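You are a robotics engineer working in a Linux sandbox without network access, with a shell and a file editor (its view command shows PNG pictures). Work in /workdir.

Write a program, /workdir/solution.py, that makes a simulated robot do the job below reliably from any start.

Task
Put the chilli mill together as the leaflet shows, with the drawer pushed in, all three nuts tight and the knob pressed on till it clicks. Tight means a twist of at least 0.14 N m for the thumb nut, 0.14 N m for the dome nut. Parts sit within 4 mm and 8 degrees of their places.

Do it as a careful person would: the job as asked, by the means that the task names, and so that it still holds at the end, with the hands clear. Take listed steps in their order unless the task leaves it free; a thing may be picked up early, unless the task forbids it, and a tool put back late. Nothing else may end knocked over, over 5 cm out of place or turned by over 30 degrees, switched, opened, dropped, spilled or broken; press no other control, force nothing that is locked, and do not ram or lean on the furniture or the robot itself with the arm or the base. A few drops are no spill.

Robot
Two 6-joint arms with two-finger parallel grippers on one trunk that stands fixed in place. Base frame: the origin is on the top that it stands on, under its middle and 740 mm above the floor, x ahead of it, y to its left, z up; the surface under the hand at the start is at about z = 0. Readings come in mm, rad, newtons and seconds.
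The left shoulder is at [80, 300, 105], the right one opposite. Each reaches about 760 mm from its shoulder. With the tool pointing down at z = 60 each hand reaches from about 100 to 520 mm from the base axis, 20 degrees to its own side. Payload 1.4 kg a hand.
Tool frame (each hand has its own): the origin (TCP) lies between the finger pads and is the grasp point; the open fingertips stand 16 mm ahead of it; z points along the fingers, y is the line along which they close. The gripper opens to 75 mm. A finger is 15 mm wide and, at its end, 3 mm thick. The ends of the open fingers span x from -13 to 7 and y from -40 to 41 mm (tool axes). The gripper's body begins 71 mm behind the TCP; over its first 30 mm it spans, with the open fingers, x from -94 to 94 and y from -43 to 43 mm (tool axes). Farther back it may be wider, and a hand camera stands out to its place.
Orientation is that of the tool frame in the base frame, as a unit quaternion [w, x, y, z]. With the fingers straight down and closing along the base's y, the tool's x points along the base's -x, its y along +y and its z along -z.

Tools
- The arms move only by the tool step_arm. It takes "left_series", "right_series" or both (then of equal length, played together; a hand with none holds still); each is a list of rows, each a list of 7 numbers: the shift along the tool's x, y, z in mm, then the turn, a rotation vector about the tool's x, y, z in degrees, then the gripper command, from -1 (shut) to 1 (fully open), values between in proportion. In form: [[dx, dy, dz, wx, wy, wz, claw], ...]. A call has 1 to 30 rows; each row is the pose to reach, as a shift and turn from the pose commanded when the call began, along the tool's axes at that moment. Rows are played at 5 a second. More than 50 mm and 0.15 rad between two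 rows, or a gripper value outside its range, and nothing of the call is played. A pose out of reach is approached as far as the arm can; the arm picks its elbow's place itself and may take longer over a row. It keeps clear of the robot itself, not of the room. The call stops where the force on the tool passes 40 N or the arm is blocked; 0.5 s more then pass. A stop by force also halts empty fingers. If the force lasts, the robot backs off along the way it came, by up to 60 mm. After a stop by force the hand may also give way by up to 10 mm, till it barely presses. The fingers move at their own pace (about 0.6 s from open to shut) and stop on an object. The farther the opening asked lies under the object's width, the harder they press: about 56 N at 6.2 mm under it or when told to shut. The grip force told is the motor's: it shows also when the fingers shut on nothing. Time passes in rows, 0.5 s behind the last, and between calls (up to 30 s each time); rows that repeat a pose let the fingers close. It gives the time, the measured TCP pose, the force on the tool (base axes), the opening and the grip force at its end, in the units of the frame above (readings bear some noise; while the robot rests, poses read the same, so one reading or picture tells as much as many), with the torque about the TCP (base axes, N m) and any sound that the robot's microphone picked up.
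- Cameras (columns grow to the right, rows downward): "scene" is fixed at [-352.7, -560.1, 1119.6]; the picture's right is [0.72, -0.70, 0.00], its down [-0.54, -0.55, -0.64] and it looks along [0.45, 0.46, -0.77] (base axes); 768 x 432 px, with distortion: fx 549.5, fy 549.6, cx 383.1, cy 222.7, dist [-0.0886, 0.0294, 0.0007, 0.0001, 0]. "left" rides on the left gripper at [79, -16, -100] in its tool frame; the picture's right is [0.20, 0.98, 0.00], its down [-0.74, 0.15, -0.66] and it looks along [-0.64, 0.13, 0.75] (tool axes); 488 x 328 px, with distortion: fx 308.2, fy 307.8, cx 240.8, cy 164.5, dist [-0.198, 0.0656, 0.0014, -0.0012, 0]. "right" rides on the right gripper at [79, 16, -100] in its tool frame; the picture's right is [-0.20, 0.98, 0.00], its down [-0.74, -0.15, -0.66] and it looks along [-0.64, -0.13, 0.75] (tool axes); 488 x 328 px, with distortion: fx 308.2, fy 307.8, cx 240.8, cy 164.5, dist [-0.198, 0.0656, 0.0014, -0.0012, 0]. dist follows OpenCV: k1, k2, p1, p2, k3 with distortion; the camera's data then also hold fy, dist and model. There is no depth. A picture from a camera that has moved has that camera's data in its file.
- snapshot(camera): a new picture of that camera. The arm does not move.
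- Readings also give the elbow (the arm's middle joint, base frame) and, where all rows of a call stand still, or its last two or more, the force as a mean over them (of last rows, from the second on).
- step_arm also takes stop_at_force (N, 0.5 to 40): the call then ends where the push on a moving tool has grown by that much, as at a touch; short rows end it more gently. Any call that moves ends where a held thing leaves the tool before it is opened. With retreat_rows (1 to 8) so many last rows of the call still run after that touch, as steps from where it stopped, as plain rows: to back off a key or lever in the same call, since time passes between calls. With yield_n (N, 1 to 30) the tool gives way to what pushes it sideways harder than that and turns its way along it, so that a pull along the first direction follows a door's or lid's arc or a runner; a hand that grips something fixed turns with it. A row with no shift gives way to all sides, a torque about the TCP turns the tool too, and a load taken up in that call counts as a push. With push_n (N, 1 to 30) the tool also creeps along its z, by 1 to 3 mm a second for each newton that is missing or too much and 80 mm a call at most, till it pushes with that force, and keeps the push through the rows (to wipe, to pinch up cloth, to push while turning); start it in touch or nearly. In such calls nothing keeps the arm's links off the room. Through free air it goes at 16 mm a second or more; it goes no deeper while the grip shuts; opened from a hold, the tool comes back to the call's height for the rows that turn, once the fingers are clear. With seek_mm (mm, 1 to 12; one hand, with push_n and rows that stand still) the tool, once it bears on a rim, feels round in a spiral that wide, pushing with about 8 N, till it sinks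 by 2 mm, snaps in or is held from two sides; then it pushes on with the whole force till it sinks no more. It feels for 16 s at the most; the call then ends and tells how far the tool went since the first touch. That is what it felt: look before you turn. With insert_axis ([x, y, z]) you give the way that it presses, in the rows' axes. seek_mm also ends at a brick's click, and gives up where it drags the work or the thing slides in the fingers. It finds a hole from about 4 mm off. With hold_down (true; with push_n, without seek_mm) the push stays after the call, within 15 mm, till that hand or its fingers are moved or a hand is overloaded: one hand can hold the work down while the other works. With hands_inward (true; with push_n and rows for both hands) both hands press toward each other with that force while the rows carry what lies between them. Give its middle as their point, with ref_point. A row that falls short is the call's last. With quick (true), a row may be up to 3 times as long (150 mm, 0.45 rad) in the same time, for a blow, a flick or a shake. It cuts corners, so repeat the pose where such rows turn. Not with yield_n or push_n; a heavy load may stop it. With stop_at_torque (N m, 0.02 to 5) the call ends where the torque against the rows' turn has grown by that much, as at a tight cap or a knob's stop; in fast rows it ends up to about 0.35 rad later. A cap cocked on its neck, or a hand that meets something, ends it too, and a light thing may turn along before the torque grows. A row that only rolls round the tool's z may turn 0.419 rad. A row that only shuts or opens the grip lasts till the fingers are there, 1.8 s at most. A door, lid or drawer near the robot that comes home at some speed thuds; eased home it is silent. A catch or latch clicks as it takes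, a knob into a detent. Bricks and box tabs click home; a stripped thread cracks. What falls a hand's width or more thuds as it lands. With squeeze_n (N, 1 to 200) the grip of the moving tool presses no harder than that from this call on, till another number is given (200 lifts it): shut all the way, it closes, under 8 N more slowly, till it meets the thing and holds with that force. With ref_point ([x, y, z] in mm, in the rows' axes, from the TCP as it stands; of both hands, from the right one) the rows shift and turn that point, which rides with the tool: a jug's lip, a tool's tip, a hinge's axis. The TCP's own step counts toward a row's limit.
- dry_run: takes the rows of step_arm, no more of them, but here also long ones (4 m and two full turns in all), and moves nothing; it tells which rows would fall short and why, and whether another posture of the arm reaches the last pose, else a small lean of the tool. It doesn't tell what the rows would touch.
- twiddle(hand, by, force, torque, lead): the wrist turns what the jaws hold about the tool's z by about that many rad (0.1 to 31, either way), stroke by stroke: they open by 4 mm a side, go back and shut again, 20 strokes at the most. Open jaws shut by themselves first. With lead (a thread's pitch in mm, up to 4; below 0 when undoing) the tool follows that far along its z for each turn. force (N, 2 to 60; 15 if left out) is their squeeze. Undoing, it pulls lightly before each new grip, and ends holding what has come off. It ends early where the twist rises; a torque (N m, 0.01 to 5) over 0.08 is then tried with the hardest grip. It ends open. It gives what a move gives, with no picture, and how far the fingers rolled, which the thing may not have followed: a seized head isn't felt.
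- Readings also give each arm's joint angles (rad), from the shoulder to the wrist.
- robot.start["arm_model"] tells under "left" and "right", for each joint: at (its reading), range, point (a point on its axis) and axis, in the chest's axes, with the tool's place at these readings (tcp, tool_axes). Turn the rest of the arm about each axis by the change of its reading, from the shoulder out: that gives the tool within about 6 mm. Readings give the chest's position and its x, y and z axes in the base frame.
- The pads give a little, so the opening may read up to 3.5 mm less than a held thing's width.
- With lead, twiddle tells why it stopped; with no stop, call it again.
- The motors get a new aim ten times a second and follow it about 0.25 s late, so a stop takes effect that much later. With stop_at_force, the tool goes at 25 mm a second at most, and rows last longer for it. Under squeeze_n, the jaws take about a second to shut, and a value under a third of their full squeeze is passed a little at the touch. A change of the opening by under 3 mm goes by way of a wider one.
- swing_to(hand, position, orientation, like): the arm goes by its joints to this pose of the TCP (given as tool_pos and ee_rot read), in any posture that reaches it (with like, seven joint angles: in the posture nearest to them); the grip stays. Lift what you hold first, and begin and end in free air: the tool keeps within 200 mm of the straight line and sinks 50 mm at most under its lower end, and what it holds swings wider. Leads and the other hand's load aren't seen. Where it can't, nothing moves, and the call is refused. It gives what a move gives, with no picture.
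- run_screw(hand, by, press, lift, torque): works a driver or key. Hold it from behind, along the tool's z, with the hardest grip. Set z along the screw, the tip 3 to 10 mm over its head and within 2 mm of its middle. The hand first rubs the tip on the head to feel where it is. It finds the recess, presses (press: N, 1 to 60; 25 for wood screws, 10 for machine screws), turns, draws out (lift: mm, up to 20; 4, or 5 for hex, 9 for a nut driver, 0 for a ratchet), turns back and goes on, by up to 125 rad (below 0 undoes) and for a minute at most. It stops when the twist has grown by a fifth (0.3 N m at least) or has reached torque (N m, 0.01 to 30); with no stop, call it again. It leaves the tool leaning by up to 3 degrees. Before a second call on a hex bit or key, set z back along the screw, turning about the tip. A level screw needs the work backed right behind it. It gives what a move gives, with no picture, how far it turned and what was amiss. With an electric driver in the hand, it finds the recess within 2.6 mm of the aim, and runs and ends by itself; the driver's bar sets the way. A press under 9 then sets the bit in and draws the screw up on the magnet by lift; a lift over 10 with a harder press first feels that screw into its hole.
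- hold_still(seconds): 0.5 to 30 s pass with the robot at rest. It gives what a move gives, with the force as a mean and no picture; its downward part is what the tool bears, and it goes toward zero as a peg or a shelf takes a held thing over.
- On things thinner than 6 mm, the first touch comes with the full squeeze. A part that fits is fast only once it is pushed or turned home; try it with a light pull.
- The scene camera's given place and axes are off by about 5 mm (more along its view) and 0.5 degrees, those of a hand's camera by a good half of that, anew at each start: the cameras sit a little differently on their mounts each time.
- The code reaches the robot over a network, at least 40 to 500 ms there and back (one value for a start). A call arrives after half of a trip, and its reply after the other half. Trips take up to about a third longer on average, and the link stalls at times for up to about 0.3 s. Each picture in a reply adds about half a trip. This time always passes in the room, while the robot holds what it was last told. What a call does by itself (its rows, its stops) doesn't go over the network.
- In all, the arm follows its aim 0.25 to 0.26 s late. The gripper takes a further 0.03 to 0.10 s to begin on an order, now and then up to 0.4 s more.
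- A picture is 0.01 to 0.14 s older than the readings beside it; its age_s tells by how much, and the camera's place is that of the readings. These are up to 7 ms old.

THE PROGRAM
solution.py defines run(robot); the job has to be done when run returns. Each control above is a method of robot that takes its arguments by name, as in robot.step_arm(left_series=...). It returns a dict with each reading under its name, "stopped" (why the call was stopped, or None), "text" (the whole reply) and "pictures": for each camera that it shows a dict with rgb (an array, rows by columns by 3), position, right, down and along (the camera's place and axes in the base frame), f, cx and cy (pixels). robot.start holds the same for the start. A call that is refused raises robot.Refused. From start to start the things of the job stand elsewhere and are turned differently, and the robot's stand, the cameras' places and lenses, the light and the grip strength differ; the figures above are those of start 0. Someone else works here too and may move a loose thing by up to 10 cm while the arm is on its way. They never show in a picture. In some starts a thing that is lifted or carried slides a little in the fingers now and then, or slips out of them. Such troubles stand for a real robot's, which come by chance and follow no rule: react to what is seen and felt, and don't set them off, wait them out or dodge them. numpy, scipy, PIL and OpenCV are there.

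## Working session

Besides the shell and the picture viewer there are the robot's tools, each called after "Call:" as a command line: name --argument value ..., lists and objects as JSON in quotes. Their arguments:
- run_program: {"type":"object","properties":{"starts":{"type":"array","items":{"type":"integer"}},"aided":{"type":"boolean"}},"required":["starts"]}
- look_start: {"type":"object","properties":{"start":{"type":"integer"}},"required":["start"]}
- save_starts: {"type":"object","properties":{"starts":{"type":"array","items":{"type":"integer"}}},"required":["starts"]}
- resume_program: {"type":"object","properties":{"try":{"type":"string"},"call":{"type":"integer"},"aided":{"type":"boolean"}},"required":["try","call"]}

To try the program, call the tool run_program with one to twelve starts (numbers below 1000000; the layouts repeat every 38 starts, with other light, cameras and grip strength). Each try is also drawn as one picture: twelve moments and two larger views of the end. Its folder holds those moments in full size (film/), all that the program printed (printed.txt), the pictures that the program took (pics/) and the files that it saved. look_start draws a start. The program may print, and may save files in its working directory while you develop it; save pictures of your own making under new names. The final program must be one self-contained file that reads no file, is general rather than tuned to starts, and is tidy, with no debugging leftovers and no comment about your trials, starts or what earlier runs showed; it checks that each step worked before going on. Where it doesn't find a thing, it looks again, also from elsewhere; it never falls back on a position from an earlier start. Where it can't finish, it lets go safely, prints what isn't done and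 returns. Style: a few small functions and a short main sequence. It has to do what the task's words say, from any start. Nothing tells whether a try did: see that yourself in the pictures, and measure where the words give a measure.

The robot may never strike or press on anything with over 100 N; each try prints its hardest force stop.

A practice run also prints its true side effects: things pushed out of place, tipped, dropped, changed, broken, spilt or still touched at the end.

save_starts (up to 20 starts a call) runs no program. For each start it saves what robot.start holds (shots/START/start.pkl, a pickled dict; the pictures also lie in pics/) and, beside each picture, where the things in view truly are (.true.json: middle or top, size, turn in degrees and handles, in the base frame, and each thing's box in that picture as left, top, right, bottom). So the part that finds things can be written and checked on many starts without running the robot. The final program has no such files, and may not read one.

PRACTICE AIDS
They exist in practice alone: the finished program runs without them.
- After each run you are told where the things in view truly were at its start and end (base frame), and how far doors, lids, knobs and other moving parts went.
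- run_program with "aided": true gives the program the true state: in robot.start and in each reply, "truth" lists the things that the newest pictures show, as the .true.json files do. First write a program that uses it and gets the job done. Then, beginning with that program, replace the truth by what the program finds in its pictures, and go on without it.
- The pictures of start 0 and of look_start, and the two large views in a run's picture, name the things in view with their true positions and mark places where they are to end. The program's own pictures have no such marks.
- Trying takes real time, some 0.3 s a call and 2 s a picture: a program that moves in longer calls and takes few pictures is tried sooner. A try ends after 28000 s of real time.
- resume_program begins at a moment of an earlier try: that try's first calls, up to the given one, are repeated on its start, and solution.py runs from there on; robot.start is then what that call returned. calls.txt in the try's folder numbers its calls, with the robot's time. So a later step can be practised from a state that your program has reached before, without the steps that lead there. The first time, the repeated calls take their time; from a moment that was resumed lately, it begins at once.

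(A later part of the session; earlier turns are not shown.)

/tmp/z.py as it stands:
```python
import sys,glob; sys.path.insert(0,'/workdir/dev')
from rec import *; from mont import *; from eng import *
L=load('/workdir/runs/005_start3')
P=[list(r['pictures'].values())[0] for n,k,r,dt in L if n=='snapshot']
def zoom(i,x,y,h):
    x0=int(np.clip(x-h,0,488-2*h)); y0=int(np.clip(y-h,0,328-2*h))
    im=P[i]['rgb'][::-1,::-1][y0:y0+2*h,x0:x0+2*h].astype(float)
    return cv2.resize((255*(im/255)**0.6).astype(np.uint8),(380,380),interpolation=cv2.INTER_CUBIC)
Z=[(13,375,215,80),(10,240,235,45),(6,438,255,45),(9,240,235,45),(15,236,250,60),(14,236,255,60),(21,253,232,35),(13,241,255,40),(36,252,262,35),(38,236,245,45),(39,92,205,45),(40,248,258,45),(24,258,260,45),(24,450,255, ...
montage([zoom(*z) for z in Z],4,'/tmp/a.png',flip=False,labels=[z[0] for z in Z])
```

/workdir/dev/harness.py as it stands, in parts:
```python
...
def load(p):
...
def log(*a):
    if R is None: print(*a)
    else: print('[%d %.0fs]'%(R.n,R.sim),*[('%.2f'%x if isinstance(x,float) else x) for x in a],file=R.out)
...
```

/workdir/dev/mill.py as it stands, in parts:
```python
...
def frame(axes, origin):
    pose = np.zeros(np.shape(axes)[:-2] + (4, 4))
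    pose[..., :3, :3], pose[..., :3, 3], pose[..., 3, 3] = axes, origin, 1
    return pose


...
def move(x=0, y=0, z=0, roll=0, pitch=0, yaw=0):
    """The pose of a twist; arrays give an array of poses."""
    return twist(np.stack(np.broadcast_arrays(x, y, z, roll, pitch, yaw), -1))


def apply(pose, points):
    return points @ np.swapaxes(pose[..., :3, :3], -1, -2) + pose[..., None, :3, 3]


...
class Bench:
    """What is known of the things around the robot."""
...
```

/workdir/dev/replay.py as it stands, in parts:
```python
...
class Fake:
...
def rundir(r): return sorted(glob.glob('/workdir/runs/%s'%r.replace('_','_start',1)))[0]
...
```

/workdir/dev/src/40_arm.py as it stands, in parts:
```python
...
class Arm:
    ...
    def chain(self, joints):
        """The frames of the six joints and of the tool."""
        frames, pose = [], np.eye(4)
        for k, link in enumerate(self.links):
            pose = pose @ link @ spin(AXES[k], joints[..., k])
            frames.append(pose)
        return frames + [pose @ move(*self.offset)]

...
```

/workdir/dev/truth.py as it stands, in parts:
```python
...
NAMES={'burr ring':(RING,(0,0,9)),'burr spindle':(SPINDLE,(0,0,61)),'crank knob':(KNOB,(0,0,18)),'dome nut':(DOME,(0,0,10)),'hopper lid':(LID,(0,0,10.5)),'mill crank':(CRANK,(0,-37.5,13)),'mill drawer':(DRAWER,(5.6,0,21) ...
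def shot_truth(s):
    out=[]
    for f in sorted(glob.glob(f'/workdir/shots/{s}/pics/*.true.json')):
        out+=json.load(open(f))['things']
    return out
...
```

```bash
cd /workdir/dev; cat harness.py truth.py exp.py replay.py o.sh z.py zc.py ed.py build.py
```

```text
import os,sys,pickle,time,io
import numpy as np, cv2
import mill
np.set_printoptions(precision=2,suppress=True,linewidth=170)
class Rec:
    def __init__(s,robot,n0=0):
        s._r=robot; s.start=robot.start; s.Refused=robot.Refused; s.n=n0; s.f=open('log.pkl','wb'); s.t0=time.time(); s.c0=time.process_time(); s.sim=robot.start.get('time',0); s.pic=None; s.out=open('out.txt','w',buffering=1)
        pickle.dump(('start',{},robot.start,0),s.f); os.makedirs('ov',exist_ok=True)
    def __getattr__(s,n):
        f=getattr(s._r,n)
        def g(**k):
            flush(); t=time.time(); r=f(**k); s.n+=1; s.sim=r.get('time',s.sim); s.last=r
            q=dict(r)
            if 'pictures' in q: q['pictures']={c:{a:(b if a!='rgb' else cv2.imencode('.png',b)[1]) for a,b in p.items()} for c,p in q['pictures'].items()}
            pickle.dump((n,k,q,time.time()-t),s.f); s.f.flush()
            if r.get('stopped'): log('STOP',n,r['stopped'])
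            ex=extra(r)
            if ex and n!='snapshot': log('  text:',ex)
            return r
        return g
def extra(r):
    return ' | '.join(l for l in r.get('text','').split('\n') if l and not l.startswith(('left_','right_','time:','chest','left joints','right joints')))[:400]
def load(p):
    out=[]
    with open(p+'/log.pkl','rb') as f:
        while True:
            try: e=pickle.load(f)
            except (EOFError,pickle.UnpicklingError): return out
            for q in e[2].get('pictures',{}).values():
                if q['rgb'].ndim<3: q['rgb']=cv2.imdecode(q['rgb'],1)
            out.append(e)
R=None; OV={}
def log(*a):
    if R is None: print(*a)
    else: print('[%d %.0fs]'%(R.n,R.sim),*[('%.2f'%x if isinstance(x,float) else x) for x in a],file=R.out)
def flush():
    for v,n,items in OV.values(): cv2.imwrite('ov/%03d.jpg'%n,overlay(v,items),[1,88])
    OV.clear()
def overlay(v,items,k=2):
    im=cv2.resize((255*(v.rgb[...,::-1]/255)**.75).astype(np.uint8),None,fx=k,fy=k,interpolation=cv2.INTER_CUBIC)
    for uv,s in items:
        for p in ((uv+.5)*k-.5).round().astype(int):
            if 0<=p[0]<im.shape[1] and 0<=p[1]<im.shape[0]: im[p[1],p[0]]=(0,255,0) if s>.3 else (0,0,255)
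    return im[::-1,::-1] if v.size[0]<600 else im
def mark(view,pts,s=1):
    OV.setdefault(id(view),(view,R.n if R else 0,[]))[2].append((view.pixels(pts),s))
_fit=mill.fit_edges
QUIET=[False]
def fit_edges(view,edges,pivot,prior,guesses=2,start=None):
    f=_fit(view,edges,pivot,prior,guesses,start)
    if R and len(edges) and not QUIET[0] and (start is not None or sys._getframe(1).f_code.co_name!='fit_thing'):
        mark(view,mill.apply(pivot@mill.twist(f.twist)@mill.inv(pivot),edges[:,0]),f.support)
    return f
mill.fit_edges=fit_edges
def named():
    d={k:v for k,v in vars(mill).items() if isinstance(v,(mill.Shape,mill.Kind))}
    d.update({k+'.shape':v.shape for k,v in d.items() if isinstance(v,mill.Kind)}); return d
def save(name,obj):
    ids={id(v):k for k,v in named().items()}
    class P(pickle.Pickler):
        def persistent_id(s,o): return 'robot' if o is R else ids.get(id(o))
    with open('ck_%s.pkl'%name,'wb') as f: pickle.dump(R.n,f); P(f).dump(obj)
    log('CHECKPOINT',name)
def restore(path,robot=None):
    class U(pickle.Unpickler):
        def persistent_load(s,k): return robot or R if k=='robot' else named()[k]
    with open(path,'rb') as f:
        n=pickle.load(f)
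        if R: R.n=n
        return U(f).load()
def begin(robot):
    global R; R=Rec(robot); return R
def end():
    flush(); print('calls',R.n,'sim %.0f real %.0f cpu %.0f'%(R.sim,time.time()-R.t0,time.process_time()-R.c0))
def trace(*names):
    """log calls of mill functions"""
    def wrapf(n,f):
        def g(*a,**k):
            r=f(*a,**k); log(n,[x.kind.name for x in a if isinstance(x,mill.Thing) and x.kind],'->',r if not isinstance(r,mill.Carry) else '%s %.1f tilt %.0f az %.0f'%(r.arm.side,r.cost,180-mill.lean(r.tool),np.degrees(np.arctan2(*(-(r.goal@r.tool)[1::-1,0]))))); return r
        return g
    for n in names: setattr(mill,n,wrapf(n,getattr(mill,n)))
_ft=mill.fit_thing
def fit_thing(view,thing,*a,**k):
    p,f=_ft(view,thing,*a,**k)
    if not QUIET[0]: log('   fit',thing.kind.name if thing.kind else '','s%d l%d'%(100*f.support,f.length),f.twist,'at',p[:3,3],'lean %.1f yaw %.1f'%(mill.lean(p),mill.heading(p)))
    return p,f
mill.fit_thing=fit_thing
_sight=mill.Arm.sight
def sight(s,*a,**k):
    f=_sight(s,*a,**k)
    if f.length: log('   sight',s.side,'s%d l%d'%(100*f.support,f.length),f.twist)
    return f
mill.Arm.sight=sight
def state(a,tag=''):
    r=R.last; log(tag,'tcp',a.tool[:3,3],'w',a.opening,'F',np.array(r.get(a.side+'_contact_force',[])),'T',np.array(r.get(a.side+'_wrist_torque',[])),*(('load',a.load.pose[:3,3],'lean %.1f'%mill.lean(a.load.pose)) if a.load else ()))
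def truth(name):
    for t in R.last.get('truth',[]):
        if name in t['name']: log('   TRUTH',t['name'],t['centre'],t['yaw'],t['tilt'])
_settle=mill.Arm.settle
def settle(s,path,*a,**k):
    _settle(s,path,*a,**k); log('     settle miss',(s.forward(s.read)-s.forward(path[-1]))[:3,3],((s.read-path[-1])*1000).round(0),'trim',(s.trim*1000).round(0),'slack %.2f'%s.slack(s.read).min())
mill.Arm.settle=settle
START=int(os.getcwd().split('start')[-1].split('_')[0]) if 'runs/' in os.getcwd() else None
import json,glob,numpy as np
import mill; from mill import *
NAMES={'burr ring':(RING,(0,0,9)),'burr spindle':(SPINDLE,(0,0,61)),'crank knob':(KNOB,(0,0,18)),'dome nut':(DOME,(0,0,10)),'hopper lid':(LID,(0,0,10.5)),'mill crank':(CRANK,(0,-37.5,13)),'mill drawer':(DRAWER,(5.6,0,21)),'mill hopper':(HOPPER,(0,0,29)),'spacer ring':(SPACER,(0,0,5.5)),'thumb nut':(NUT,(0,0,7.5))}
def shot_truth(s):
    out=[]
    for f in sorted(glob.glob(f'/workdir/shots/{s}/pics/*.true.json')):
        out+=json.load(open(f))['things']
    return out
def from_truth(b,truth):
    seen=set(); b.loose=[]
    for t in truth:
        key=(t['name'],*np.round(t['centre']))
        if key in seen: continue
        seen.add(key); P=move(*t['centre'],yaw=wrap(t['yaw']+90))
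        if t['name']=='mill case': b.case=Thing(CASE,P@move(5.5,0,-49))
        elif 'board' in t['name']: b.board=Thing(BOARD,P@move(z=-5))
        elif t['name'] in NAMES:
            k,c=NAMES[t['name']]
            if t.get('tilt'): P=move(*t['centre'])@move(pitch=-t['tilt'])@move(yaw=wrap(t['yaw']+90))
            b.loose.append(Thing(k.shape,P@move(*-np.array(c)),k))
        elif 'dish' in t['name']: b.clutter.append(Thing(Shape(box(-62,62,-100,100,0,35),step=50),move(*t['centre'][:2])))
import harness as H; from harness import log,state
H.trace('plan','align')
from truth import *
def calib(b):
    C=b.case.pose
    for a,sg in zip(b.arms,(1,-1)):
        for p,az,t in (((0,90,170),-30,25),((40,110,170),-80,15)):
            a.follow(b.route(a,a.nearest(C@move(p[0],sg*p[1],p[2],yaw=az*sg)@move(pitch=180-t)))); look(b,a)
        park(b,a)
def park(b,a):
    q=a.nearest(move(260,a.base[1]*1.25,260)@move(pitch=150))
    if abs(q-a.read).max()>.2: a.follow(b.route(a,q),0)
def only(b,a): make_room(b,a)
def _only(b,a):
    for o in b.arms:
        if o is not a: park(b,o)
def refresh(b,part):
    class B: clutter=[]
    t=B(); r=H.R.snapshot(camera='scene'); from_truth(t,r['truth'])
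    c=[p for p in t.loose if p.kind is part.kind]
    if c:
        p=min(c,key=lambda p:norm(p.middle-part.middle)); d=norm(p.middle-part.middle)
        if 10<d<110: log('MOVED',d); part.pose=p.pose; return True
def get(b,kind,goal,rise):
    for _ in range(3):
        c,part=min(((plan(b,p,goal,rise),p) for p in b.loose if p.kind is kind),key=lambda x:x[0].cost)
        if c.cost>=BLOCKED: raise Trouble('no plan')
        a=c.arm; only(b,a); a.set_opening(part.kind.width+26); travel(b,a,move(z=15)@part.pose@c.tool@move(z=-40))
        if not track(b,look(b,a),part,5):
            park(b,a)
            if refresh(b,part): continue
        take(b,part,c); state(a,'taken'); return part,c,a
    raise Trouble('not taken')
def done(b,a,part,name,goal):
    let_go(b,a); track(b,look(b,a),part,2); H.truth(part.kind.name.split()[-1]); b.loose.remove(part); b.fitted.append(part); log('DONE',name,untwist(inv(b.case.pose)@part.pose))
    if name in 'srhlp': part.pose=goal
    H.save(name,b)
import sys,glob,os; sys.path.insert(0,'/workdir/dev')
import harness as H, mill
from mill import *
from truth import *
class Fake:
    def __init__(s,start): s.start=start
def rundir(r): return sorted(glob.glob('/workdir/runs/%s'%r.replace('_','_start',1)))[0]
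def replay(r,upto=10**9):
    """yields (n, bench, arm, view, truth) for each hand snapshot; bench holds the truth of the start"""
    L=H.load(rundir(r)); start=L[0][2]; b=Bench(Fake(start)); s=int(r.split('_')[1])
    from_truth(b,(start.get('truth') or [])+(shot_truth(s) if s<38 and not start.get('truth') else []))
    for n,(name,k,rep,_) in enumerate(L):
        if n>upto: break
        for a in b.arms:
            if a.side+'_ee_rot' in rep:
                a.read=a.inverse(frame(Rotation.from_quat(np.roll(rep[a.side+'_ee_rot'],-1)).as_matrix(),rep[a.side+'_tool_pos'])); a.opening=rep[a.side+'_width']
        if name=='snapshot' and k['camera']!='scene':
            a=b.arms[k['camera']=='right']; v=View(rep['pictures'][a.side]); a.read=a.inverse(v.pose@inv(a.stated_mount)); a.anchor(v)
            yield n,b,a,v,rep.get('truth',[])
def sheet(ims,c=2,path='/tmp/a.png'):
    while len(ims)%c: ims.append(ims[0]*0)
    cv2.imwrite(path,np.vstack([np.hstack(ims[i:i+c]) for i in range(0,len(ims),c)]))
#!/bin/bash
# o.sh RUN lo hi [pattern-to-drop]
f=$(ls -d /workdir/runs/$1* | head -1)/out.txt
awk -v lo=$2 -v hi=$3 '{n=substr($1,2)+0} n>=lo&&n<=hi' $f | grep -vE "${4:-XXXX}" | sed -E 's/ [0-9]+s\]/]/; s/([0-9]\.[0-9])[0-9]/\1/g; s/\. /  /g; s/\.\]/]/g; s/ +/ /g; s/\[ /[/g; s/ \]/]/g' | sed -E 's/ s0\./ s./' | cut -c1-190
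"""z.py run:id[,x,y,w] ...  crops of overlays"""
import sys,glob,cv2,numpy as np
ims=[]
for a in sys.argv[1:]:
    r,rest=a.split(':'); v=[int(x) for x in rest.split(',')]; run=sorted(glob.glob('/workdir/runs/%s'%r.replace('_','_start',1)))[-1]
    im=cv2.imread(run+'/ov/%03d.jpg'%v[0])
    if im is None: im=cv2.resize(cv2.imread(glob.glob(run+'/pics/%03d_*.png'%v[0])[0])[::-1,::-1],None,fx=2,fy=2,interpolation=cv2.INTER_CUBIC)
    if len(v)>1: x,y,w=v[1:]; h=w*3//4; x=int(np.clip(x-w//2,0,im.shape[1]-w)); y=int(np.clip(y-h//2,0,im.shape[0]-h)); im=im[y:y+h,x:x+w]
    else: im=im[:,50:926]
    im=cv2.resize(im,(500,375),interpolation=cv2.INTER_AREA if im.shape[1]>500 else cv2.INTER_CUBIC); cv2.putText(im,a,(3,16),0,.5,(0,255,255),1); ims.append(im)
c=min(3,len(ims))
while len(ims)%c: ims.append(ims[0]*0)
cv2.imwrite('/tmp/a.png',np.vstack([np.hstack(ims[i:i+c]) for i in range(0,len(ims),c)]))
"""zc.py run:call ...  raw crop (top) and overlay crop (bottom) round the last fitted thing; found by green dots near the picture's middle is unreliable, so give x,y,w in overlay px or use auto"""
import sys,glob,cv2,numpy as np,pickle
sys.path.insert(0,'/workdir/dev')
import harness as H, mill, re
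from mill import *
K={k.name:k for k in vars(mill).values() if isinstance(k,Kind)}
tiles=[];cache={}
for a in sys.argv[1:]:
    r,n=a.split(':'); n=int(n); run=sorted(glob.glob('/workdir/runs/%s'%r.replace('_','_start',1)))[0]
    if run not in cache: cache={run:H.load(run)}
    pic=list(cache[run][n][2]['pictures'].values())[0]
    raw=cv2.resize((255*(pic['rgb'][::-1,::-1,::-1]/255)**.7).astype(np.uint8),None,fx=2,fy=2,interpolation=cv2.INTER_CUBIC)
    cv2.putText(raw,a,(340,220),0,.5,(0,255,255),1)
    tiles.append(cv2.resize(raw[200:560,330:690],(400,400),interpolation=cv2.INTER_CUBIC))
c=min(4,len(tiles))
while len(tiles)%c: tiles.append(tiles[0]*0)
cv2.imwrite('/tmp/a.png',np.vstack([np.hstack(tiles[i:i+c]) for i in range(0,len(tiles),c)]))
def sub(f,a,b,n=1):
    p='/workdir/dev/src/'+f; s=open(p).read(); assert a in s,(f,a); open(p,'w').write(s.replace(a,b))
def func(f,name,new):
    """replace a top-level function or a method"""
    import re
    p='/workdir/dev/src/'+f; s=open(p).read(); m=re.search(r'^( *)def %s\('%name,s,re.M); ind=m.group(1)
    e=re.compile(r'^( {0,%d}\S)'%len(ind),re.M).search(s,s.index('\n',m.start())+1); end=e.start() if e else len(s)
    old=s[m.start():end]; tail=old[len(old.rstrip('\n')):]
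    open(p,'w').write(s[:m.start()]+(new.strip('\n')+tail if new else '')+s[end:])
import glob
open('/workdir/dev/mill.py','w').write(''.join(open(f).read() for f in sorted(glob.glob('/workdir/dev/src/*.py'))).rstrip()+'\n')
```

View /workdir/start0/pics/000_scene.png

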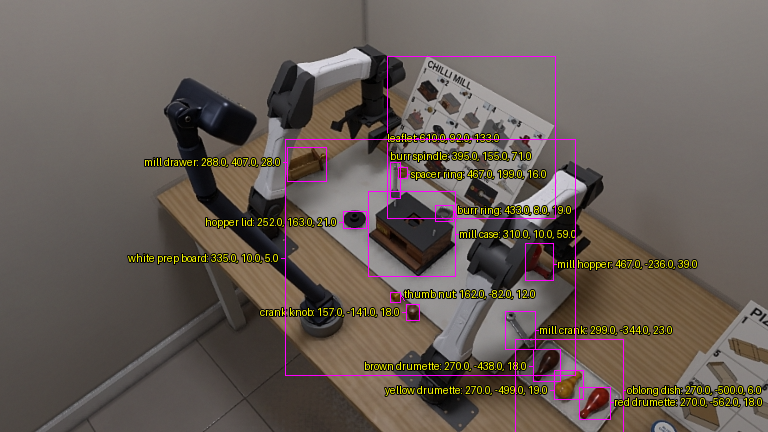

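```bash
cd /workdir; ls shots/0 shots/0/pics; cat shots/0/pics/*scene*.true.json | head -c 4500; ls runs/015_start2 runs/015_start2/pics | head -40; grep -h DONE runs/015_*/out.txt | cut -c1-120
```

```text
shots/0:
pics
start.pkl

shots/0/pics:
000_left.json
000_left.png
000_left.true.json
000_right.json
000_right.png
000_right.true.json
000_scene.json
000_scene.png
000_scene.true.json
{"time_s": 0.0, "things": [{"name": "mill drawer", "centre": [288.0, 407.0, 28.0], "size": [66.0, 119.0, 42.0], "yaw": 72.0, "tilt": 10, "foot_top_z": [-1.0, 57.0], "box": [287, 147, 326, 181]}, {"name": "burr spindle", "centre": [395.0, 155.0, 71.0], "size": [28.0, 28.0, 122.0], "yaw": -90.0, "tilt": 0, "foot_top_z": [10.0, 132.0], "box": [390, 162, 400, 198]}, {"name": "burr ring", "centre": [433.0, 8.0, 19.0], "size": [36.0, 36.0, 18.0], "yaw": -172.0, "tilt": 0, "foot_top_z": [10.0, 28.0], "box": [435, 205, 453, 221]}, {"name": "mill hopper", "centre": [467.0, -236.0, 39.0], "size": [154.0, 59.0, 58.0], "yaw": -85.0, "tilt": 0, "foot_top_z": [10.0, 68.0], "box": [525, 243, 553, 280]}, {"name": "hopper lid", "centre": [252.0, 163.0, 21.0], "size": [59.0, 59.0, 21.0], "yaw": -11.0, "tilt": 0, "foot_top_z": [10.0, 31.0], "box": [343, 211, 366, 228]}, {"name": "spacer ring", "centre": [467.0, 199.0, 16.0], "size": [34.0, 34.0, 11.0], "yaw": 64.0, "tilt": 0, "foot_top_z": [10.0, 21.0], "box": [398, 167, 407, 178]}, {"name": "mill crank", "centre": [299.0, -344.0, 23.0], "size": [96.0, 23.0, 26.0], "yaw": -109.0, "tilt": 0, "foot_top_z": [10.0, 36.0], "box": [505, 311, 535, 349]}, {"name": "thumb nut", "centre": [162.0, -82.0, 12.0], "size": [25.0, 25.0, 15.0], "yaw": 90.0, "tilt": 90, "foot_top_z": [-5.0, 28.0], "box": [390, 292, 400, 302]}, {"name": "crank knob", "centre": [157.0, -141.0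, 18.0], "size": [29.0, 29.0, 36.0], "yaw": -127.0, "tilt": 0, "foot_top_z": [0.0, 36.0], "box": [406, 304, 419, 320]}, {"name": "brown drumette", "centre": [270.0, -438.0, 18.0], "size": [82.0, 36.0, 28.0], "yaw": -176.0, "tilt": 0, "foot_top_z": [4.0, 32.0], "box": [533, 349, 560, 381]}, {"name": "yellow drumette", "centre": [270.0, -499.0, 19.0], "size": [82.0, 37.0, 29.0], "yaw": -2.0, "tilt": 0, "foot_top_z": [4.0, 33.0], "box": [554, 370, 583, 399]}, {"name": "oblong dish", "centre": [270.0, -500.0, 6.0], "size": [125.0, 200.0, 12.0], "yaw": 180.0, "tilt": 0, "foot_top_z": [0.0, 12.0], "box": [515, 339, 623, 438]}, {"name": "leaflet", "centre": [610.0, 92.0, 133.0], "size": [420.0, 193.0, 265.0], "yaw": -90.0, "tilt": 0, "foot_top_z": [0.0, 265.0], "box": [387, 56, 555, 218]}, {"name": "mill case", "centre": [310.0, 10.0, 59.0], "size": [180.0, 140.0, 98.0], "yaw": -90.0, "tilt": 0, "foot_top_z": [10.0, 108.0], "box": [368, 191, 455, 276]}, {"name": "white prep board", "centre": [335.0, 10.0, 5.0], "size": [760.0, 320.0, 10.0], "yaw": -90.0, "tilt": 0, "foot_top_z": [0.0, 10.0], "box": [285, 139, 575, 375]}, {"name": "red drumette", "centre": [270.0, -562.0, 18.0], "size": [82.0, 37.0, 28.0], "yaw": 176.0, "tilt": 0, "foot_top_z": [4.0, 32.0], "box": [579, 387, 610, 419]}]}runs/015_start2:
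calls.txt
ck_r.pkl
ck_s.pkl
film
film.png
log.pkl
out.txt
ov
pics
printed.txt
solution.py

runs/015_start2/pics:
000_left.json
000_left.png
000_right.json
000_right.png
000_scene.json
000_scene.png
006_right.json
006_right.png
010_left.json
010_left.png
012_left.json
012_left.png
015_left.json
015_left.png
019_right.json
019_right.png
023_left.json
023_left.png
027_left.json
027_left.png
029_left.json
029_left.png
032_left.json
032_left.png
034_left.json
034_left.png
[54 111s] DONE s [ 0.6   0.03 66.53 -0.28 -0.18 -0.65]
[53 119s] DONE s [ 0.67 -0.25 66.52 -0.74 -0.6   2.1 ]
[44 75s] DONE s [-0.41  0.03 66.3  -0.24 -0.02 -0.34]
[76 133s] DONE r [-0.94 -0.54 72.79 -0.17 -0.11  0.3 ]
[68 132s] DONE drawer [-30.21   3.63  25.69   2.09   0.65  -2.17]
[97 185s] DONE h [-0.15 -0.43 80.36  0.1  -0.07 -0.26]
[125 236s] DONE n [ -0.78  66.25  91.39  -0.2   -0.03 -80.12]
[48 88s] DONE h [ -0.73   0.47  80.54  -0.36  -0.12 179.63]
[70 126s] DONE n [-0.06 65.89 91.06  0.28 -0.09  0.04]
[59 119s] DONE s [ 0.21 -2.04 64.72  0.08 -0.3  -0.03]
```

```bash
cd /workdir/dev; cat > /tmp/s.py <<'E'
import sys; sys.path.insert(0,'/workdir/dev')
from replay import *
import re
for r in sorted(glob.glob('/workdir/runs/01[0-5]_start*')):
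    if not os.path.exists(r+'/log.pkl'): continue
    L=[]
    import pickle
    with open(r+'/log.pkl','rb') as f:
        while True:
            try: e=pickle.load(f)
            except Exception: break
            e[2].pop('pictures',None); L.append(e)
    last={}; prev={}
    for n,(name,k,rep,_) in enumerate(L):
        for s in ('left','right'):
            if s+'_ee_rot' in rep: last[s]=(frame(Rotation.from_quat(np.roll(rep[s+'_ee_rot'],-1)).as_matrix(),rep[s+'_tool_pos']),rep[s+'_width'],rep[s+'_gripper_force'])
        if 'left the tool' in str(rep.get('stopped')) : print(r[-13:],n,'STOP',rep['stopped'][:60],'w',[last[s][1] for s in last],[last[s][0][2,3] for s in last])
        if name=='snapshot' and k['camera']!='scene':
            s=k['camera']; T,w,g=last[s]
            if g>20:
                c=[t for t in rep.get('truth',[]) if t['name'] in NAMES and norm(np.array(t['centre'])-T[:3,3])<90]
                if c:
                    t=min(c,key=lambda t:norm(np.array(t['centre'])-T[:3,3])); p=apply(inv(T),np.array([t['centre']]))[0]
                    if s in prev and prev[s][0]==t['name'] and norm(prev[s][1]-p)>9: print(r[-13:],n,t['name'],'in hand',prev[s][1].round(0),'->',p.round(0),'tilt',prev[s][2],t['tilt'],'z',t['centre'][2])
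                    prev[s]=(t['name'],p,t['tilt'])
            else: prev.pop(s,None)
E
OPENBLAS_NUM_THREADS=1 python /tmp/s.py | cut -c1-150 | head -50; cat ../runs/01[45]*/out.txt | grep 'settle miss' | python -c "
import sys,re,numpy as np
m=[np.linalg.norm([float(x) for x in re.findall(r'-?\d+\.?\d*',l.split('miss')[1].split(']')[0])]) for l in sys.stdin]
print(len(m),np.percentile(m,[25,50,75,90,95,98]).round(1))"; ./o.sh 015_start8 28 48 'sight|settle'
```

```text
s/011_start19 25 mill hopper in hand [ 4. -1. 20.] -> [ 5.  9. 20.] tilt 2 2 z 144.0
ns/011_start4 22 thumb nut in hand [ 11. -15.  16.] -> [-1.  5. 15.] tilt 1 1 z 130.0
ns/011_start7 22 burr spindle in hand [ 2.  2. 26.] -> [ 9. -1. 18.] tilt 1 46 z 141.0
ns/012_start7 38 burr spindle in hand [-15.  -6.   5.] -> [-53.   8.  67.] tilt 2 83 z 100.0
ns/013_start4 22 mill drawer in hand [ 2.  5. 12.] -> [-10.  13.  14.] tilt 0 1 z 69.0
ns/013_start8 26 burr spindle in hand [-5.  1.  3.] -> [-12.  -5.   6.] tilt 1 2 z 164.0
ns/013_start8 109 hopper lid in hand [-1. -1. 12.] -> [  2. -16.  13.] tilt 0 2 z 224.0
s/014_start16 40 mill drawer in hand [-5.  0. 12.] -> [-7.  8. 19.] tilt 1 1 z 71.0
s/014_start23 41 mill drawer in hand [-3. -6. 13.] -> [-5.  4. 14.] tilt 1 1 z 68.0
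s/014_start24 44 mill drawer in hand [-8.  2.  9.] -> [ 2. -6.  8.] tilt 9 1 z 70.0
ns/014_start5 148 STOP stopped in row 30 (right hand): the held thing left the tool w [75.0, 0.0] [np.float64(257.9), np.float64(122.8)]
s/015_start18 68 burr ring in hand [ 9. -3. 14.] -> [14.  6.  8.] tilt 2 5 z 214.0
s/015_start24 30 mill drawer in hand [-10.   2.  11.] -> [ 0. -6.  9.] tilt 9 3 z 71.0
ns/015_start8 31 burr spindle in hand [ 5. -1. 21.] -> [15. -4. 19.] tilt 21 35 z 124.0
ns/015_start8 38 burr spindle in hand [15. -3. 18.] -> [ 22. -10.   5.] tilt 38 55 z 136.0
261 [ 1.9  3.4  9.2 15.5 16.4 47.1]
[29] fit spindle s17 l479 [1.5 0.2 -0.3 -0.2 0.8 1.8] at [373.7 94.5 111.5] lean 19.3 yaw 3.7
[29] fit spindle s30 l763 [19.6 -0.0 14.7 0.0 -3.2 2.8] at [371.9 104.8 91.9] lean 18.8 yaw 2.1
[31] fit spindle s20 l512 [3.3 0.4 0.1 1.0 0.3 2.6] at [315.1 77.9 86.2] lean 13.3 yaw -1.6
[31] fit spindle s13 l225 [-20.7 -0.0 -5 -0.0 3.9 0.0] at [325.9 62.0 97.3] lean 16.2 yaw 1.6
[33] fit spindle s19 l485 [1.7 0.3 0.4 0.8 -1.1 1.9] at [316.5 74.2 85.3] lean 11.9 yaw -0.9
[33] fit spindle s16 l241 [-23.2 -0.0 -7.9 -0.1 1.5 0.1] at [327.8 57.6 99.5] lean 14.1 yaw 1.4
[35] fit spindle s17 l498 [1.3 0.3 0.3 0.9 -0.9 2.2] at [315.4 72.9 86.1] lean 12.0 yaw -1.6
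[35] fit spindle s20 l263 [-20.9 -0.0 -2.5 -0.0 0.7 -0.2] at [326.9 57.0 94.2] lean 13.2 yaw 1.2
[35] align [] -> False
[38] fit spindle s5 l494 [-0.6 -0.4 -0.2 -0.0 0.6 -0.5] at [305.9 -21.9 91.9] lean 4.9 yaw -1.0
[38] fit spindle s19 l210 [-22.0 0.1 -8.4 -0.0 5.9 0.7] at [314.1 -28.8 109] lean 3.0 yaw -2.4
[40] fit spindle s6 l509 [-0.2 -0.4 0.6 -0.1 -0.8 -0.4] at [309.0 -15.3 100.5] lean 4.4 yaw -0.6
[40] fit spindle s20 l367 [-18.6 -0.0 6.4 -0.2 -2.5 -0.2] at [322.7 -30.9 103.1] lean 5.8 yaw -0.8
[42] fit spindle s7 l536 [2.4 -0.5 1.8 -0.0 2.1 -0.9] at [306.9 -0.5 96.1] lean 2.0 yaw 0.2
[42] fit spindle s19 l267 [-22.4 -0.1 -9.9 -0.0 5.2 0.1] at [317.7 -11.2 117.2] lean 4.3 yaw -0.9
[44] fit spindle s7 l542 [1.3 -0.3 1.9 -0.2 -0.6 -0.4] at [313.0 1.4 94.8] lean 1.9 yaw 0.4
[44] fit spindle s20 l327 [-15.8 -0.1 5.6 -0.0 2.2 -0.0] at [322.8 -9.4 98.3] lean 1.7 yaw -0.0
[44] align [] -> False
[47] fit spindle s14 l440 [0.7 -0.2 0.2 -0.2 0.6 -0.0] at [312.8 6.2 78.8] lean 0.6 yaw -0.2
[47] fit spindle s21 l245 [-19.3 0.0 -9.1 0.0 11.8 0.8] at [316.0 2.9 96.7] lean 10.9 yaw -1.2
```

```bash
cd /workdir/dev; cat > /tmp/s2.py <<'E'
import pickle,collections,re
d=pickle.load(open('/workdir/runs/015_start0/dry.pkl','rb'))
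c=collections.Counter(re.sub(r'-?\d+\.?\d*','#',t) for q,t in d)
for t,n in c.most_common(6): print(n,t[:420],'\n')
E
python /tmp/s2.py; cat > /tmp/s3.py <<'E'
import sys; sys.path.insert(0,'/workdir/dev')
from truth import *
import collections
T=collections.defaultdict(list); other=collections.Counter()
for s in range(38):
    seen=set()
    for t in shot_truth(s):
        key=(t['name'],*np.round(t['centre']))
        if key in seen: continue
        seen.add(key)
        if t['name'] in NAMES: T[t['name']].append((s,t['tilt']))
        else: other[t['name']]+=1
for n,v in T.items(): print(n,len(v),' '.join('%d:%d'%x for x in v if x[1]>2))
print(other)
E
python /tmp/s3.py
```

```text
264 every row is in reach 

79 right hand would fall short: row # (row #: the arm would meet the robot's body; short by # mm and # rad; no clear posture reaches the last pose from here; it does with the tool turned by [#, #, #] rad about the base axes) 

59 right hand would fall short: row #, # (row #: the arm would meet the robot's body; short by # mm and # rad; no clear posture reaches the last pose from here) 

34 right hand would fall short: row # (row #: the arm would meet the robot's body; short by # mm and # rad; no clear posture reaches the last pose from here) 

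26 right hand would fall short: row #, # (row #: the arm would meet the robot's body; short by # mm and # rad; no clear posture reaches the last pose from here; it does with the tool turned by [#, #, #] rad about the base axes) 

14 right hand would fall short: row #, #, # (row #: the arm would meet the robot's body; short by # mm and # rad; no clear posture reaches the last pose from here) 

mill drawer 37 0:10 8:10 24:9 25:7 28:8 35:7
burr spindle 37 
burr ring 38 7:18 9:15 20:18 23:17 30:20 36:21 37:19
mill hopper 38 1:11
hopper lid 38 12:23 15:17 16:13 18:22 27:14 30:13 35:23
spacer ring 37 2:32 5:30 18:32 31:26
mill crank 38 7:7 8:7 15:8 17:10 20:10 25:15 27:7 29:11 32:7 37:14
thumb nut 74 0:90 1:57 11:48 22:90 24:90 29:18 30:27 37:19
crank knob 37 17:79 35:79
dome nut 36 13:30 31:122
Counter({'mill case': 38, 'white prep board': 38, 'oblong dish': 33, 'yellow drumette': 25, 'brown drumette': 22, 'leaflet': 21, 'red drumette': 17, 'dip tub': 4})
```

```bash
cd /workdir/dev; ./o.sh 015_start8 17 29 'sight'; cat > /tmp/s.py <<'E'
import sys; sys.path.insert(0,'/workdir/dev')
from replay import *
for r,lo,hi in (('015_8',18,33),('012_7',14,40),('011_7',14,24),('013_8',18,28)):
    L=H.load(rundir(r)); print(r)
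    for n in range(lo,min(hi,len(L))):
        name,k,rep,_=L[n]
        t=[(t['centre'],t['tilt']) for t in rep.get('truth',[]) if 'spindle' in t['name']]
        if name=='snapshot': print('  ',n,k['camera'],'%.1f'%rep.get('time',0),t)
        else: print('  ',n,name,'%.1f'%rep['time'],rep['left_tool_pos'],rep['left_width'],rep['left_gripper_force'],rep['stopped'])
E
python /tmp/s.py | cut -c1-110; python z.py 015_8:24 015_8:26 015_8:29 015_8:31 012_7:38 011_7:22
```

```text
[18] plan ['spindle'] -> left 0.1 tilt 22 az -50
[22] fit spindle s60 l597 [0.1 -0.6 -0.2 -0.3 -0.3 -0.5] at [395.4 153.9 9.7] lean 0.5 yaw -0.6
[23] settle miss [-0.3 1.5 -1.2] [4 6 -3 7 0 2] trim [-2 -2 1 -3 -0 -1] slack 0.6
[24] fit spindle s64 l610 [-0.1 0.0 -0.1 -0.6 -0.6 0.8] at [395.9 153.2 9.8] lean 0.9 yaw 0.3
[27] fit spindle s32 l500 [2.2 0.4 -1.3 -0.0 1.2 0.5] at [393.3 156.1 36.6] lean 0.9 yaw -1.1
[27] fit spindle s34 l617 [13.4 -0.1 11.9 1.5 8.0 1.9] at [384.8 164.3 20.5] lean 7.8 yaw -3.1
[27] taken tcp [392.8 156.9 96.7] w 11.2 F [] T [] load [393.3 156.1 36.6] lean 0.9
[29] fit spindle s17 l479 [1.5 0.2 -0.3 -0.2 0.8 1.8] at [373.7 94.5 111.5] lean 19.3 yaw 3.7
[29] fit spindle s30 l763 [19.6 -0.0 14.7 0.0 -3.2 2.8] at [371.9 104.8 91.9] lean 18.8 yaw 2.1
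015_8
   18 right 0.0 [([395.0, 155.0, 71.0], 0)]
   19 step_arm 35.9 [218.9, 368.0, 254.5] 74.9 0.1 None
   20 step_arm 37.0 [219.0, 367.8, 254.5] 38.2 0.0 None
   21 step_arm 40.5 [383.8, 176.6, 117.0] 38.2 0.0 None
   22 left 0.0 [([395.0, 155.0, 71.0], 0)]
   23 step_arm 44.7 [391.7, 162.4, 67.6] 38.2 0.0 None
   24 left 0.0 [([395.0, 155.0, 71.0], 0)]
   25 step_arm 46.1 [391.7, 162.5, 67.5] 11.2 54.1 None
   26 step_arm 47.6 [392.3, 162.9, 94.4] 11.2 53.7 None
   27 left 0.0 [([390.0, 160.0, 72.0], 1)]
   28 step_arm 50.9 [361.4, 84.0, 165.8] 10.8 53.5 None
   29 left 0.0 [([365.0, 87.0, 145.0], 21)]
   30 step_arm 55.9 [315.4, 69.9, 145.3] 11.2 53.8 None
   31 left 0.0 [([307.0, 77.0, 124.0], 35)]
   32 step_arm 60.5 [315.3, 68.2, 144.9] 11.3 53.8 None
012_7
   14 step_arm 26.2 [394.2, 179.8, 121.6] 38.1 0.0 None
   15 left 0.0 [([395.0, 155.0, 71.0], 0)]
   16 scene 0.0 [([395.0, 155.0, 71.0], 0)]
   17 step_arm 28.1 [394.3, 163.3, 70.3] 38.1 0.0 None
   18 left 0.0 [([395.0, 155.0, 71.0], 0)]
   19 step_arm 29.4 [394.7, 163.3, 70.3] 11.3 51.9 None
   20 step_arm 30.8 [391.9, 164.7, 95.8] 11.2 52.1 None
   21 left 0.0 [([392.0, 156.0, 96.0], 1)]
   22 step_arm 33.7 [313.3, 30.2, 155.6] 11.2 52.3 None
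   23 left 0.0 [([309.0, 14.0, 155.0], 4)]
   24 step_arm 34.7 [319.1, 27.6, 156.5] 11.2 51.7 None
   25 step_arm 36.2 [325.3, 11.3, 152.6] 11.2 51.9 None
   26 step_arm 38.0 [325.7, 11.8, 153.2] 11.2 51.4 None
   27 left 0.0 [([322.0, -5.0, 151.0], 11)]
   28 step_arm 44.9 [320.0, 25.2, 137.3] 11.2 52.1 None
   29 step_arm 45.6 [320.0, 25.2, 137.3] 11.2 52.2 None
   30 left 0.0 [([315.0, 8.0, 137.0], 2)]
   31 step_arm 46.8 [319.9, 25.0, 157.3] 11.2 52.0 None
   32 left 0.0 [([315.0, 10.0, 157.0], 3)]
   33 step_arm 53.6 [319.1, 25.6, 143.0] 11.2 52.0 None
   34 step_arm 55.8 [318.9, 26.2, 142.5] 11.2 51.6 None
   35 left 0.0 [([314.0, 10.0, 143.0], 2)]
   36 step_arm 57.0 [320.4, 25.2, 157.2] 11.2 51.5 None
   37 step_arm 59.0 [315.0, 27.8, 151.5] 0.0 38.3 None
   38 left 0.0 [([322.0, -41.0, 100.0], 83)]
011_7
   14 step_arm 26.2 [394.6, 179.9, 120.8] 37.8 0.1 None
   15 left 0.0 [([395.0, 155.0, 71.0], 0)]
   16 step_arm 28.0 [393.9, 162.9, 70.7] 37.8 0.0 None
   17 left 0.0 [([395.0, 155.0, 71.0], 0)]
   18 step_arm 29.4 [394.4, 162.9, 70.8] 11.4 52.4 None
   19 step_arm 30.7 [392.4, 164.6, 97.9] 11.3 51.4 None
   20 left 0.0 [([392.0, 158.0, 73.0], 1)]
   21 step_arm 33.7 [322.4, 54.3, 160.0] 11.5 51.7 None
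   22 left 0.0 [([321.0, 59.0, 141.0], 46)]
   23 step_arm 35.3 [320.8, 45.2, 154.3] 11.8 52.0 None
013_8
   18 step_arm 35.8 [392.8, 160.7, 68.8] 38.2 0.1 None
   19 left 0.0 [([395.0, 155.0, 71.0], 0)]
   20 step_arm 39.5 [394.9, 161.7, 71.1] 38.2 0.0 None
   21 left 0.0 [([395.0, 155.0, 71.0], 0)]
   22 step_arm 40.9 [394.6, 161.4, 71.1] 10.8 53.6 None
   23 step_arm 42.4 [391.9, 161.9, 97.6] 10.8 53.8 None
   24 left 0.0 [([393.0, 156.0, 97.0], 1)]
   25 step_arm 45.6 [315.3, 22.3, 165.3] 10.8 54.1 None
   26 left 0.0 [([310.0, 9.0, 164.0], 2)]
   27 step_arm 49.2 [317.1, 23.1, 154.3] 10.8 53.5 None[ WARN:0@0.023] global loadsave.cpp:275 findDecoder imread_('/workdir/runs/015_start8/ov/026.jpg'): can't open/read file: check file path/integrity
Traceback (most recent call last):
  File "/workdir/dev/z.py", line 7, in <module>
    if im is None: im=cv2.resize(cv2.imread(glob.glob(run+'/pics/%03d_*.png'%v[0])[0])[::-1,::-1],None,fx=2,fy=2,interpolation=cv2.INTER_CUBIC)
                                            ~~~~~~~~~~~~~~~~~~~~~~~~~~~~~~~~~~~~~~^^^
IndexError: list index out of range
```

View /tmp/a.png

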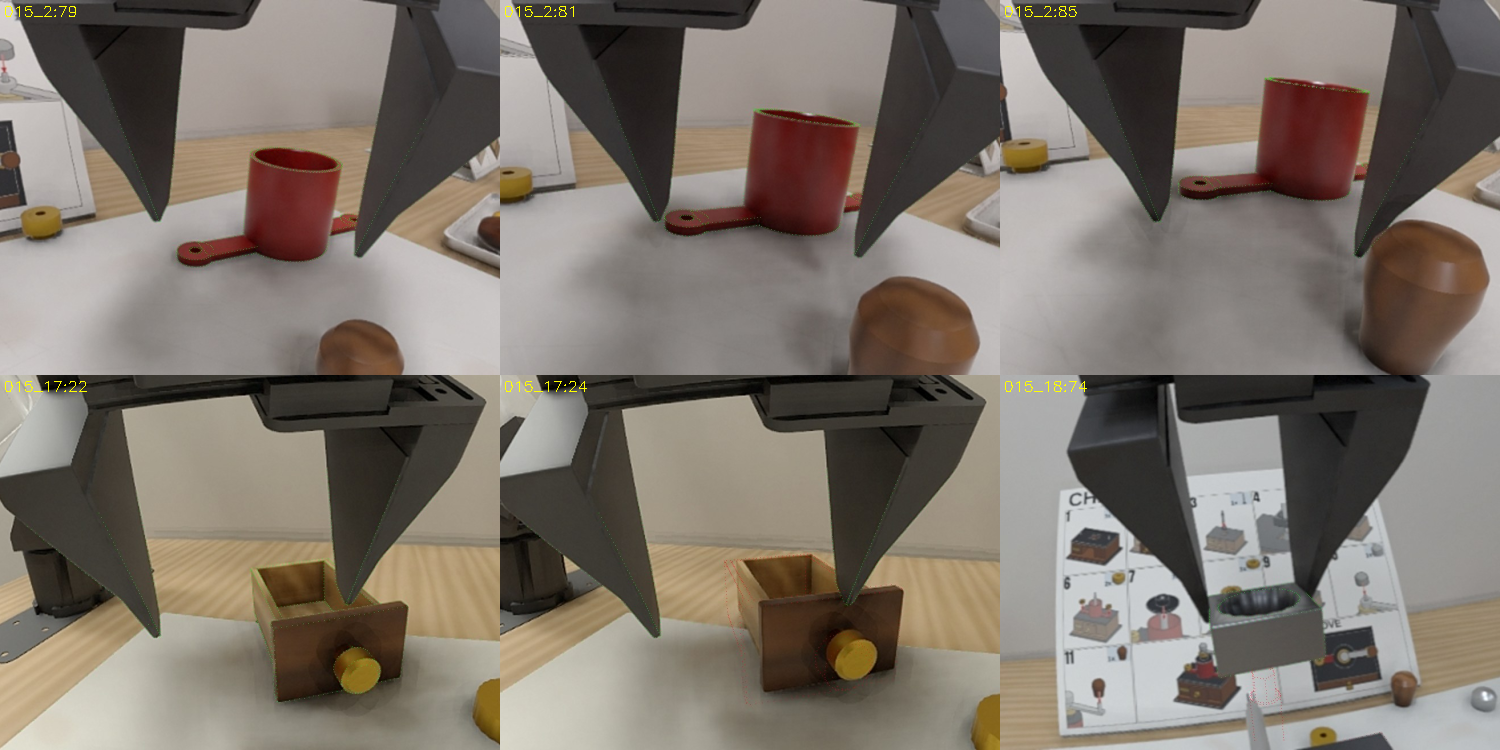

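```bash
cd /workdir/dev; cat > /tmp/s2.py <<'E'
import sys; sys.path.insert(0,'/workdir/dev')
from replay import *
import pickle,re
d=pickle.load(open('/workdir/runs/015_start0/dry.pkl','rb'))
b=Bench(Fake(pickle.load(open('/workdir/shots/0/start.pkl','rb')))); a=b.arms[1]
Q=np.array([q for q,t in d]); bad=np.array([bool(re.search(r'row [\d, ]*8 \(',t)) for q,t in d]); print(bad.sum(),len(bad))
short=np.array([float((re.findall(r'short by (\d+)',t) or [0])[-1]) for q,t in d])
fr=a.chain(Q); T=fr[6]
def seg(p,A,B):
    t=np.clip(((p-A)@(B-A))/((B-A)@(B-A)+1e-9),0,1); return norm(p-A-t[...,None]*(B-A),axis=-1)
def line(A,B): return A[:,None]+np.linspace(0,1,15)[:,None]*(B-A)[:,None]
parts={'hand':line(T[:,:3,3],fr[4][:,:3,3]),'hand2':line((T@move(z=-70))[:,:3,3],fr[4][:,:3,3]),'tcp':T[:,None,:3,3],'wrist':line(fr[3][:,:3,3],fr[4][:,:3,3]),'fore':line(fr[2][:,:3,3],fr[3][:,:3,3]),'upper':line(fr[1][:,:3,3],fr[2][:,:3,3]),
 'palm':line((T@move(-80,0,-86))[:,:3,3],(T@move(0,0,-86))[:,:3,3]),'cam':(T@move(79,16,-100))[:,None,:3,3]}
A=np.array
body={'trunk':(A([0,0,0.]),A([0,0,105.])),'mast':(A([0,0,80.]),A([-205,0,644.])),'tall':(A([0,0,0.]),A([0,0,600.])),'foot':(a.base,a.base+(0,0,105)),'bar':(A([80,-300,105.]),A([80,300,105.])),'bar0':(A([0,-300,105.]),A([0,300,105.]))}
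F={(p,q):seg(P,*S).min(1) for p,P in parts.items() for q,S in body.items()}
F.update({('q',k):Q[:,k] for k in range(6)}); F.update({('-q',k):-Q[:,k] for k in range(6)})
left=np.ones(len(bad),bool)
for it in range(7):
    best=None
    for k,f in F.items():
        good=np.sort(f[~bad]); th=good[2]; n=(bad&left&(f<th)).sum()
        if best is None or n>best[0]: best=(n,k,th)
    print(best,'left',(bad&left).sum()); left&=~(F[best[1]]<best[2])
print(a.base,a.shoulder,a.lengths,a.offset,a.limits)
for i in np.flatnonzero(bad&left)[:14]: print(T[i,:3,3].round(0),Q[i].round(1),short[i],'T',T[i,:3,2].round(1))
E
OPENBLAS_NUM_THREADS=1 python /tmp/s2.py
```

```text
236 500
(np.int64(97), ('hand2', 'foot'), np.float64(104.23615553619668)) left 236
(np.int64(28), ('hand2', 'tall'), np.float64(84.1213182099487)) left 139
(np.int64(28), ('cam', 'foot'), np.float64(77.90990467561575)) left 111
(np.int64(15), ('wrist', 'bar0'), np.float64(89.88360261078954)) left 83
(np.int64(8), ('upper', 'foot'), np.float64(16.27330519256081)) left 68
(np.int64(5), ('hand', 'foot'), np.float64(91.30090550180498)) left 60
(np.int64(4), ('tcp', 'mast'), np.float64(99.93294465973067)) left 55
[  59.9 -300.     0. ] (np.float64(20.002249873451746), np.float64(105.0)) [264.07 252.24  74.04] [ 44.01  -0.04 166.3 ] (array([-2.8 , -3.11, -0.2 , -1.3 , -1.54, -2.06]), array([2.8 , 0.49, 2.81, 1.78, 1.54, 2.06]))
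[ 151. -224.   41.] [ 1.1 -2.   2.3  1.4  0.1 -1. ] 18.0 T [ 0.  -0.1 -1. ]
[ 170. -357.   16.] [-1.1 -1.9  2.4  1.2 -0.2  1. ] 14.0 T [ 0.2  0.2 -1. ]
[ 171. -283.   53.] [-0.  -2.2  2.3  1.4  0.1  0.7] 4.0 T [ 0.1 -0.1 -1. ]
[ 174. -265.   60.] [ 0.  -2.2  2.3  1.5  0.1  1.4] 12.0 T [ 0.  -0.1 -1. ]
[  69. -196.   37.] [ 0.8 -1.7  2.3  1.4 -0.3  0.6] 6.0 T [-0.4 -0.1 -0.9]
[  97. -129.   39.] [ 1.4 -1.9  2.2  1.1 -0.  -0. ] 11.0 T [ 0.   0.2 -1. ]
[ 191. -311.   37.] [-0.4 -2.1  2.3  1.4 -0.5 -1.7] 15.0 T [ 0.2  0.5 -0.9]
[ 176. -245.   27.] [ 0.4 -2.2  2.4  1.2 -0.3 -1.1] 10.0 T [ 0.   0.3 -0.9]
[ 191. -261.   22.] [ 1.  -2.   2.4  1.2  0.3 -1.2] 14.0 T [ 0.2 -0.3 -0.9]
[  77. -164.   55.] [ 1.2 -2.1  2.2  1.5 -0.5 -1.7] 32.0 T [-0.5  0.1 -0.9]
[ 218. -252.   23.] [ 0.1 -2.2  2.4  1.  -0.3 -0.7] 17.0 T [ 0.3  0.4 -0.9]
[ 181. -267.   24.] [ 0.7 -2.1  2.4  1.3  0.  -1.2] 11.0 T [ 0. -0. -1.]
[  67. -165.   58.] [ 0.9 -1.5  2.1  1.5 -0.4  0.6] 36.0 T [-0.5 -0.1 -0.8]
[ 143. -137.   18.] [ 1.4 -1.9  2.3  1.2  0.1 -1.8] 16.0 T [ 0.1  0.  -1. ]
```

```bash
cd /workdir/dev; python - <<'E'
s=open('/tmp/s2.py').read()
s=s.replace("F.update({('q',k)","""def seg2(p,A,B):
    A,B=A[:,None],B[:,None]; t=np.clip(((p-A)*(B-A)).sum(-1)/((B-A)**2).sum(-1),0,1); return norm(p-A-t[...,None]*(B-A),axis=-1).min(1)
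for p in ('hand','hand2','tcp','wrist','palm','cam'): F[p,'upper']=seg2(parts[p],fr[1][:,:3,3],fr[2][:,:3,3])
for p in ('palm','cam'): F[p,'fore']=seg2(parts[p],fr[2][:,:3,3],fr[3][:,:3,3])
F.update({('q',k)""")
s=s.replace("for i in np.flatnonzero(bad&left)[:14]","for i in np.flatnonzero(bad&left)[:8]")
s+='''
from scipy.optimize import minimize
keys=[('hand2','upper'),('cam','upper'),('palm','upper'),('wrist','upper'),('hand2','foot'),('cam','foot'),('palm','foot'),('hand','foot'),('hand2','tall'),('cam','tall'),('wrist','tall'),('hand2','mast'),('cam','mast'),('tcp','tall'),('fore','tall')]
X=np.array([F[k] for k in keys]).T
th=np.array([np.sort(x[~bad])[0] for x in X.T])
for it in range(4):
  for j in range(len(keys)):
    c=np.arange(0,200,2.); e=[]
    for v in c:
        t=th.copy(); t[j]=v; p=(X<t).any(1); e.append(4*(bad&~p).sum()+(p&~bad).sum()+v*1e-3)
    th[j]=c[np.argmin(e)]
p=(X<th).any(1); print({k:t for k,t in zip(keys,th) if t},'missed',(bad&~p).sum(),'false',(p&~bad).sum(),short[bad&~p])
'''
open('/tmp/s2.py','w').write(s)
E
OPENBLAS_NUM_THREADS=1 python /tmp/s2.py | sed 's/np.float64//g'
```

```text
236 500
(np.int64(111), ('palm', 'upper'), (92.01189659060134)) left 236
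(np.int64(28), ('hand2', 'tall'), (84.1213182099487)) left 125
(np.int64(23), ('cam', 'foot'), (77.90990467561575)) left 97
(np.int64(16), ('wrist', 'bar0'), (89.88360261078954)) left 74
(np.int64(5), ('hand', 'foot'), (91.30090550180498)) left 58
(np.int64(4), ('tcp', 'mast'), (99.93294465973067)) left 53
(np.int64(3), ('tcp', 'bar'), (52.58659013850825)) left 49
[  59.9 -300.     0. ] ((20.002249873451746), (105.0)) [264.07 252.24  74.04] [ 44.01  -0.04 166.3 ] (array([-2.8 , -3.11, -0.2 , -1.3 , -1.54, -2.06]), array([2.8 , 0.49, 2.81, 1.78, 1.54, 2.06]))
[ 151. -224.   41.] [ 1.1 -2.   2.3  1.4  0.1 -1. ] 18.0 T [ 0.  -0.1 -1. ]
[ 170. -357.   16.] [-1.1 -1.9  2.4  1.2 -0.2  1. ] 14.0 T [ 0.2  0.2 -1. ]
[ 171. -283.   53.] [-0.  -2.2  2.3  1.4  0.1  0.7] 4.0 T [ 0.1 -0.1 -1. ]
[ 174. -265.   60.] [ 0.  -2.2  2.3  1.5  0.1  1.4] 12.0 T [ 0.  -0.1 -1. ]
[  69. -196.   37.] [ 0.8 -1.7  2.3  1.4 -0.3  0.6] 6.0 T [-0.4 -0.1 -0.9]
[  97. -129.   39.] [ 1.4 -1.9  2.2  1.1 -0.  -0. ] 11.0 T [ 0.   0.2 -1. ]
[ 191. -311.   37.] [-0.4 -2.1  2.3  1.4 -0.5 -1.7] 15.0 T [ 0.2  0.5 -0.9]
[ 176. -245.   27.] [ 0.4 -2.2  2.4  1.2 -0.3 -1.1] 10.0 T [ 0.   0.3 -0.9]
{('hand2', 'upper'): (134.0), ('cam', 'upper'): (72.0), ('hand2', 'tall'): (100.0), ('wrist', 'tall'): (120.0)} missed 2 false 88 [16.  5.]
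```

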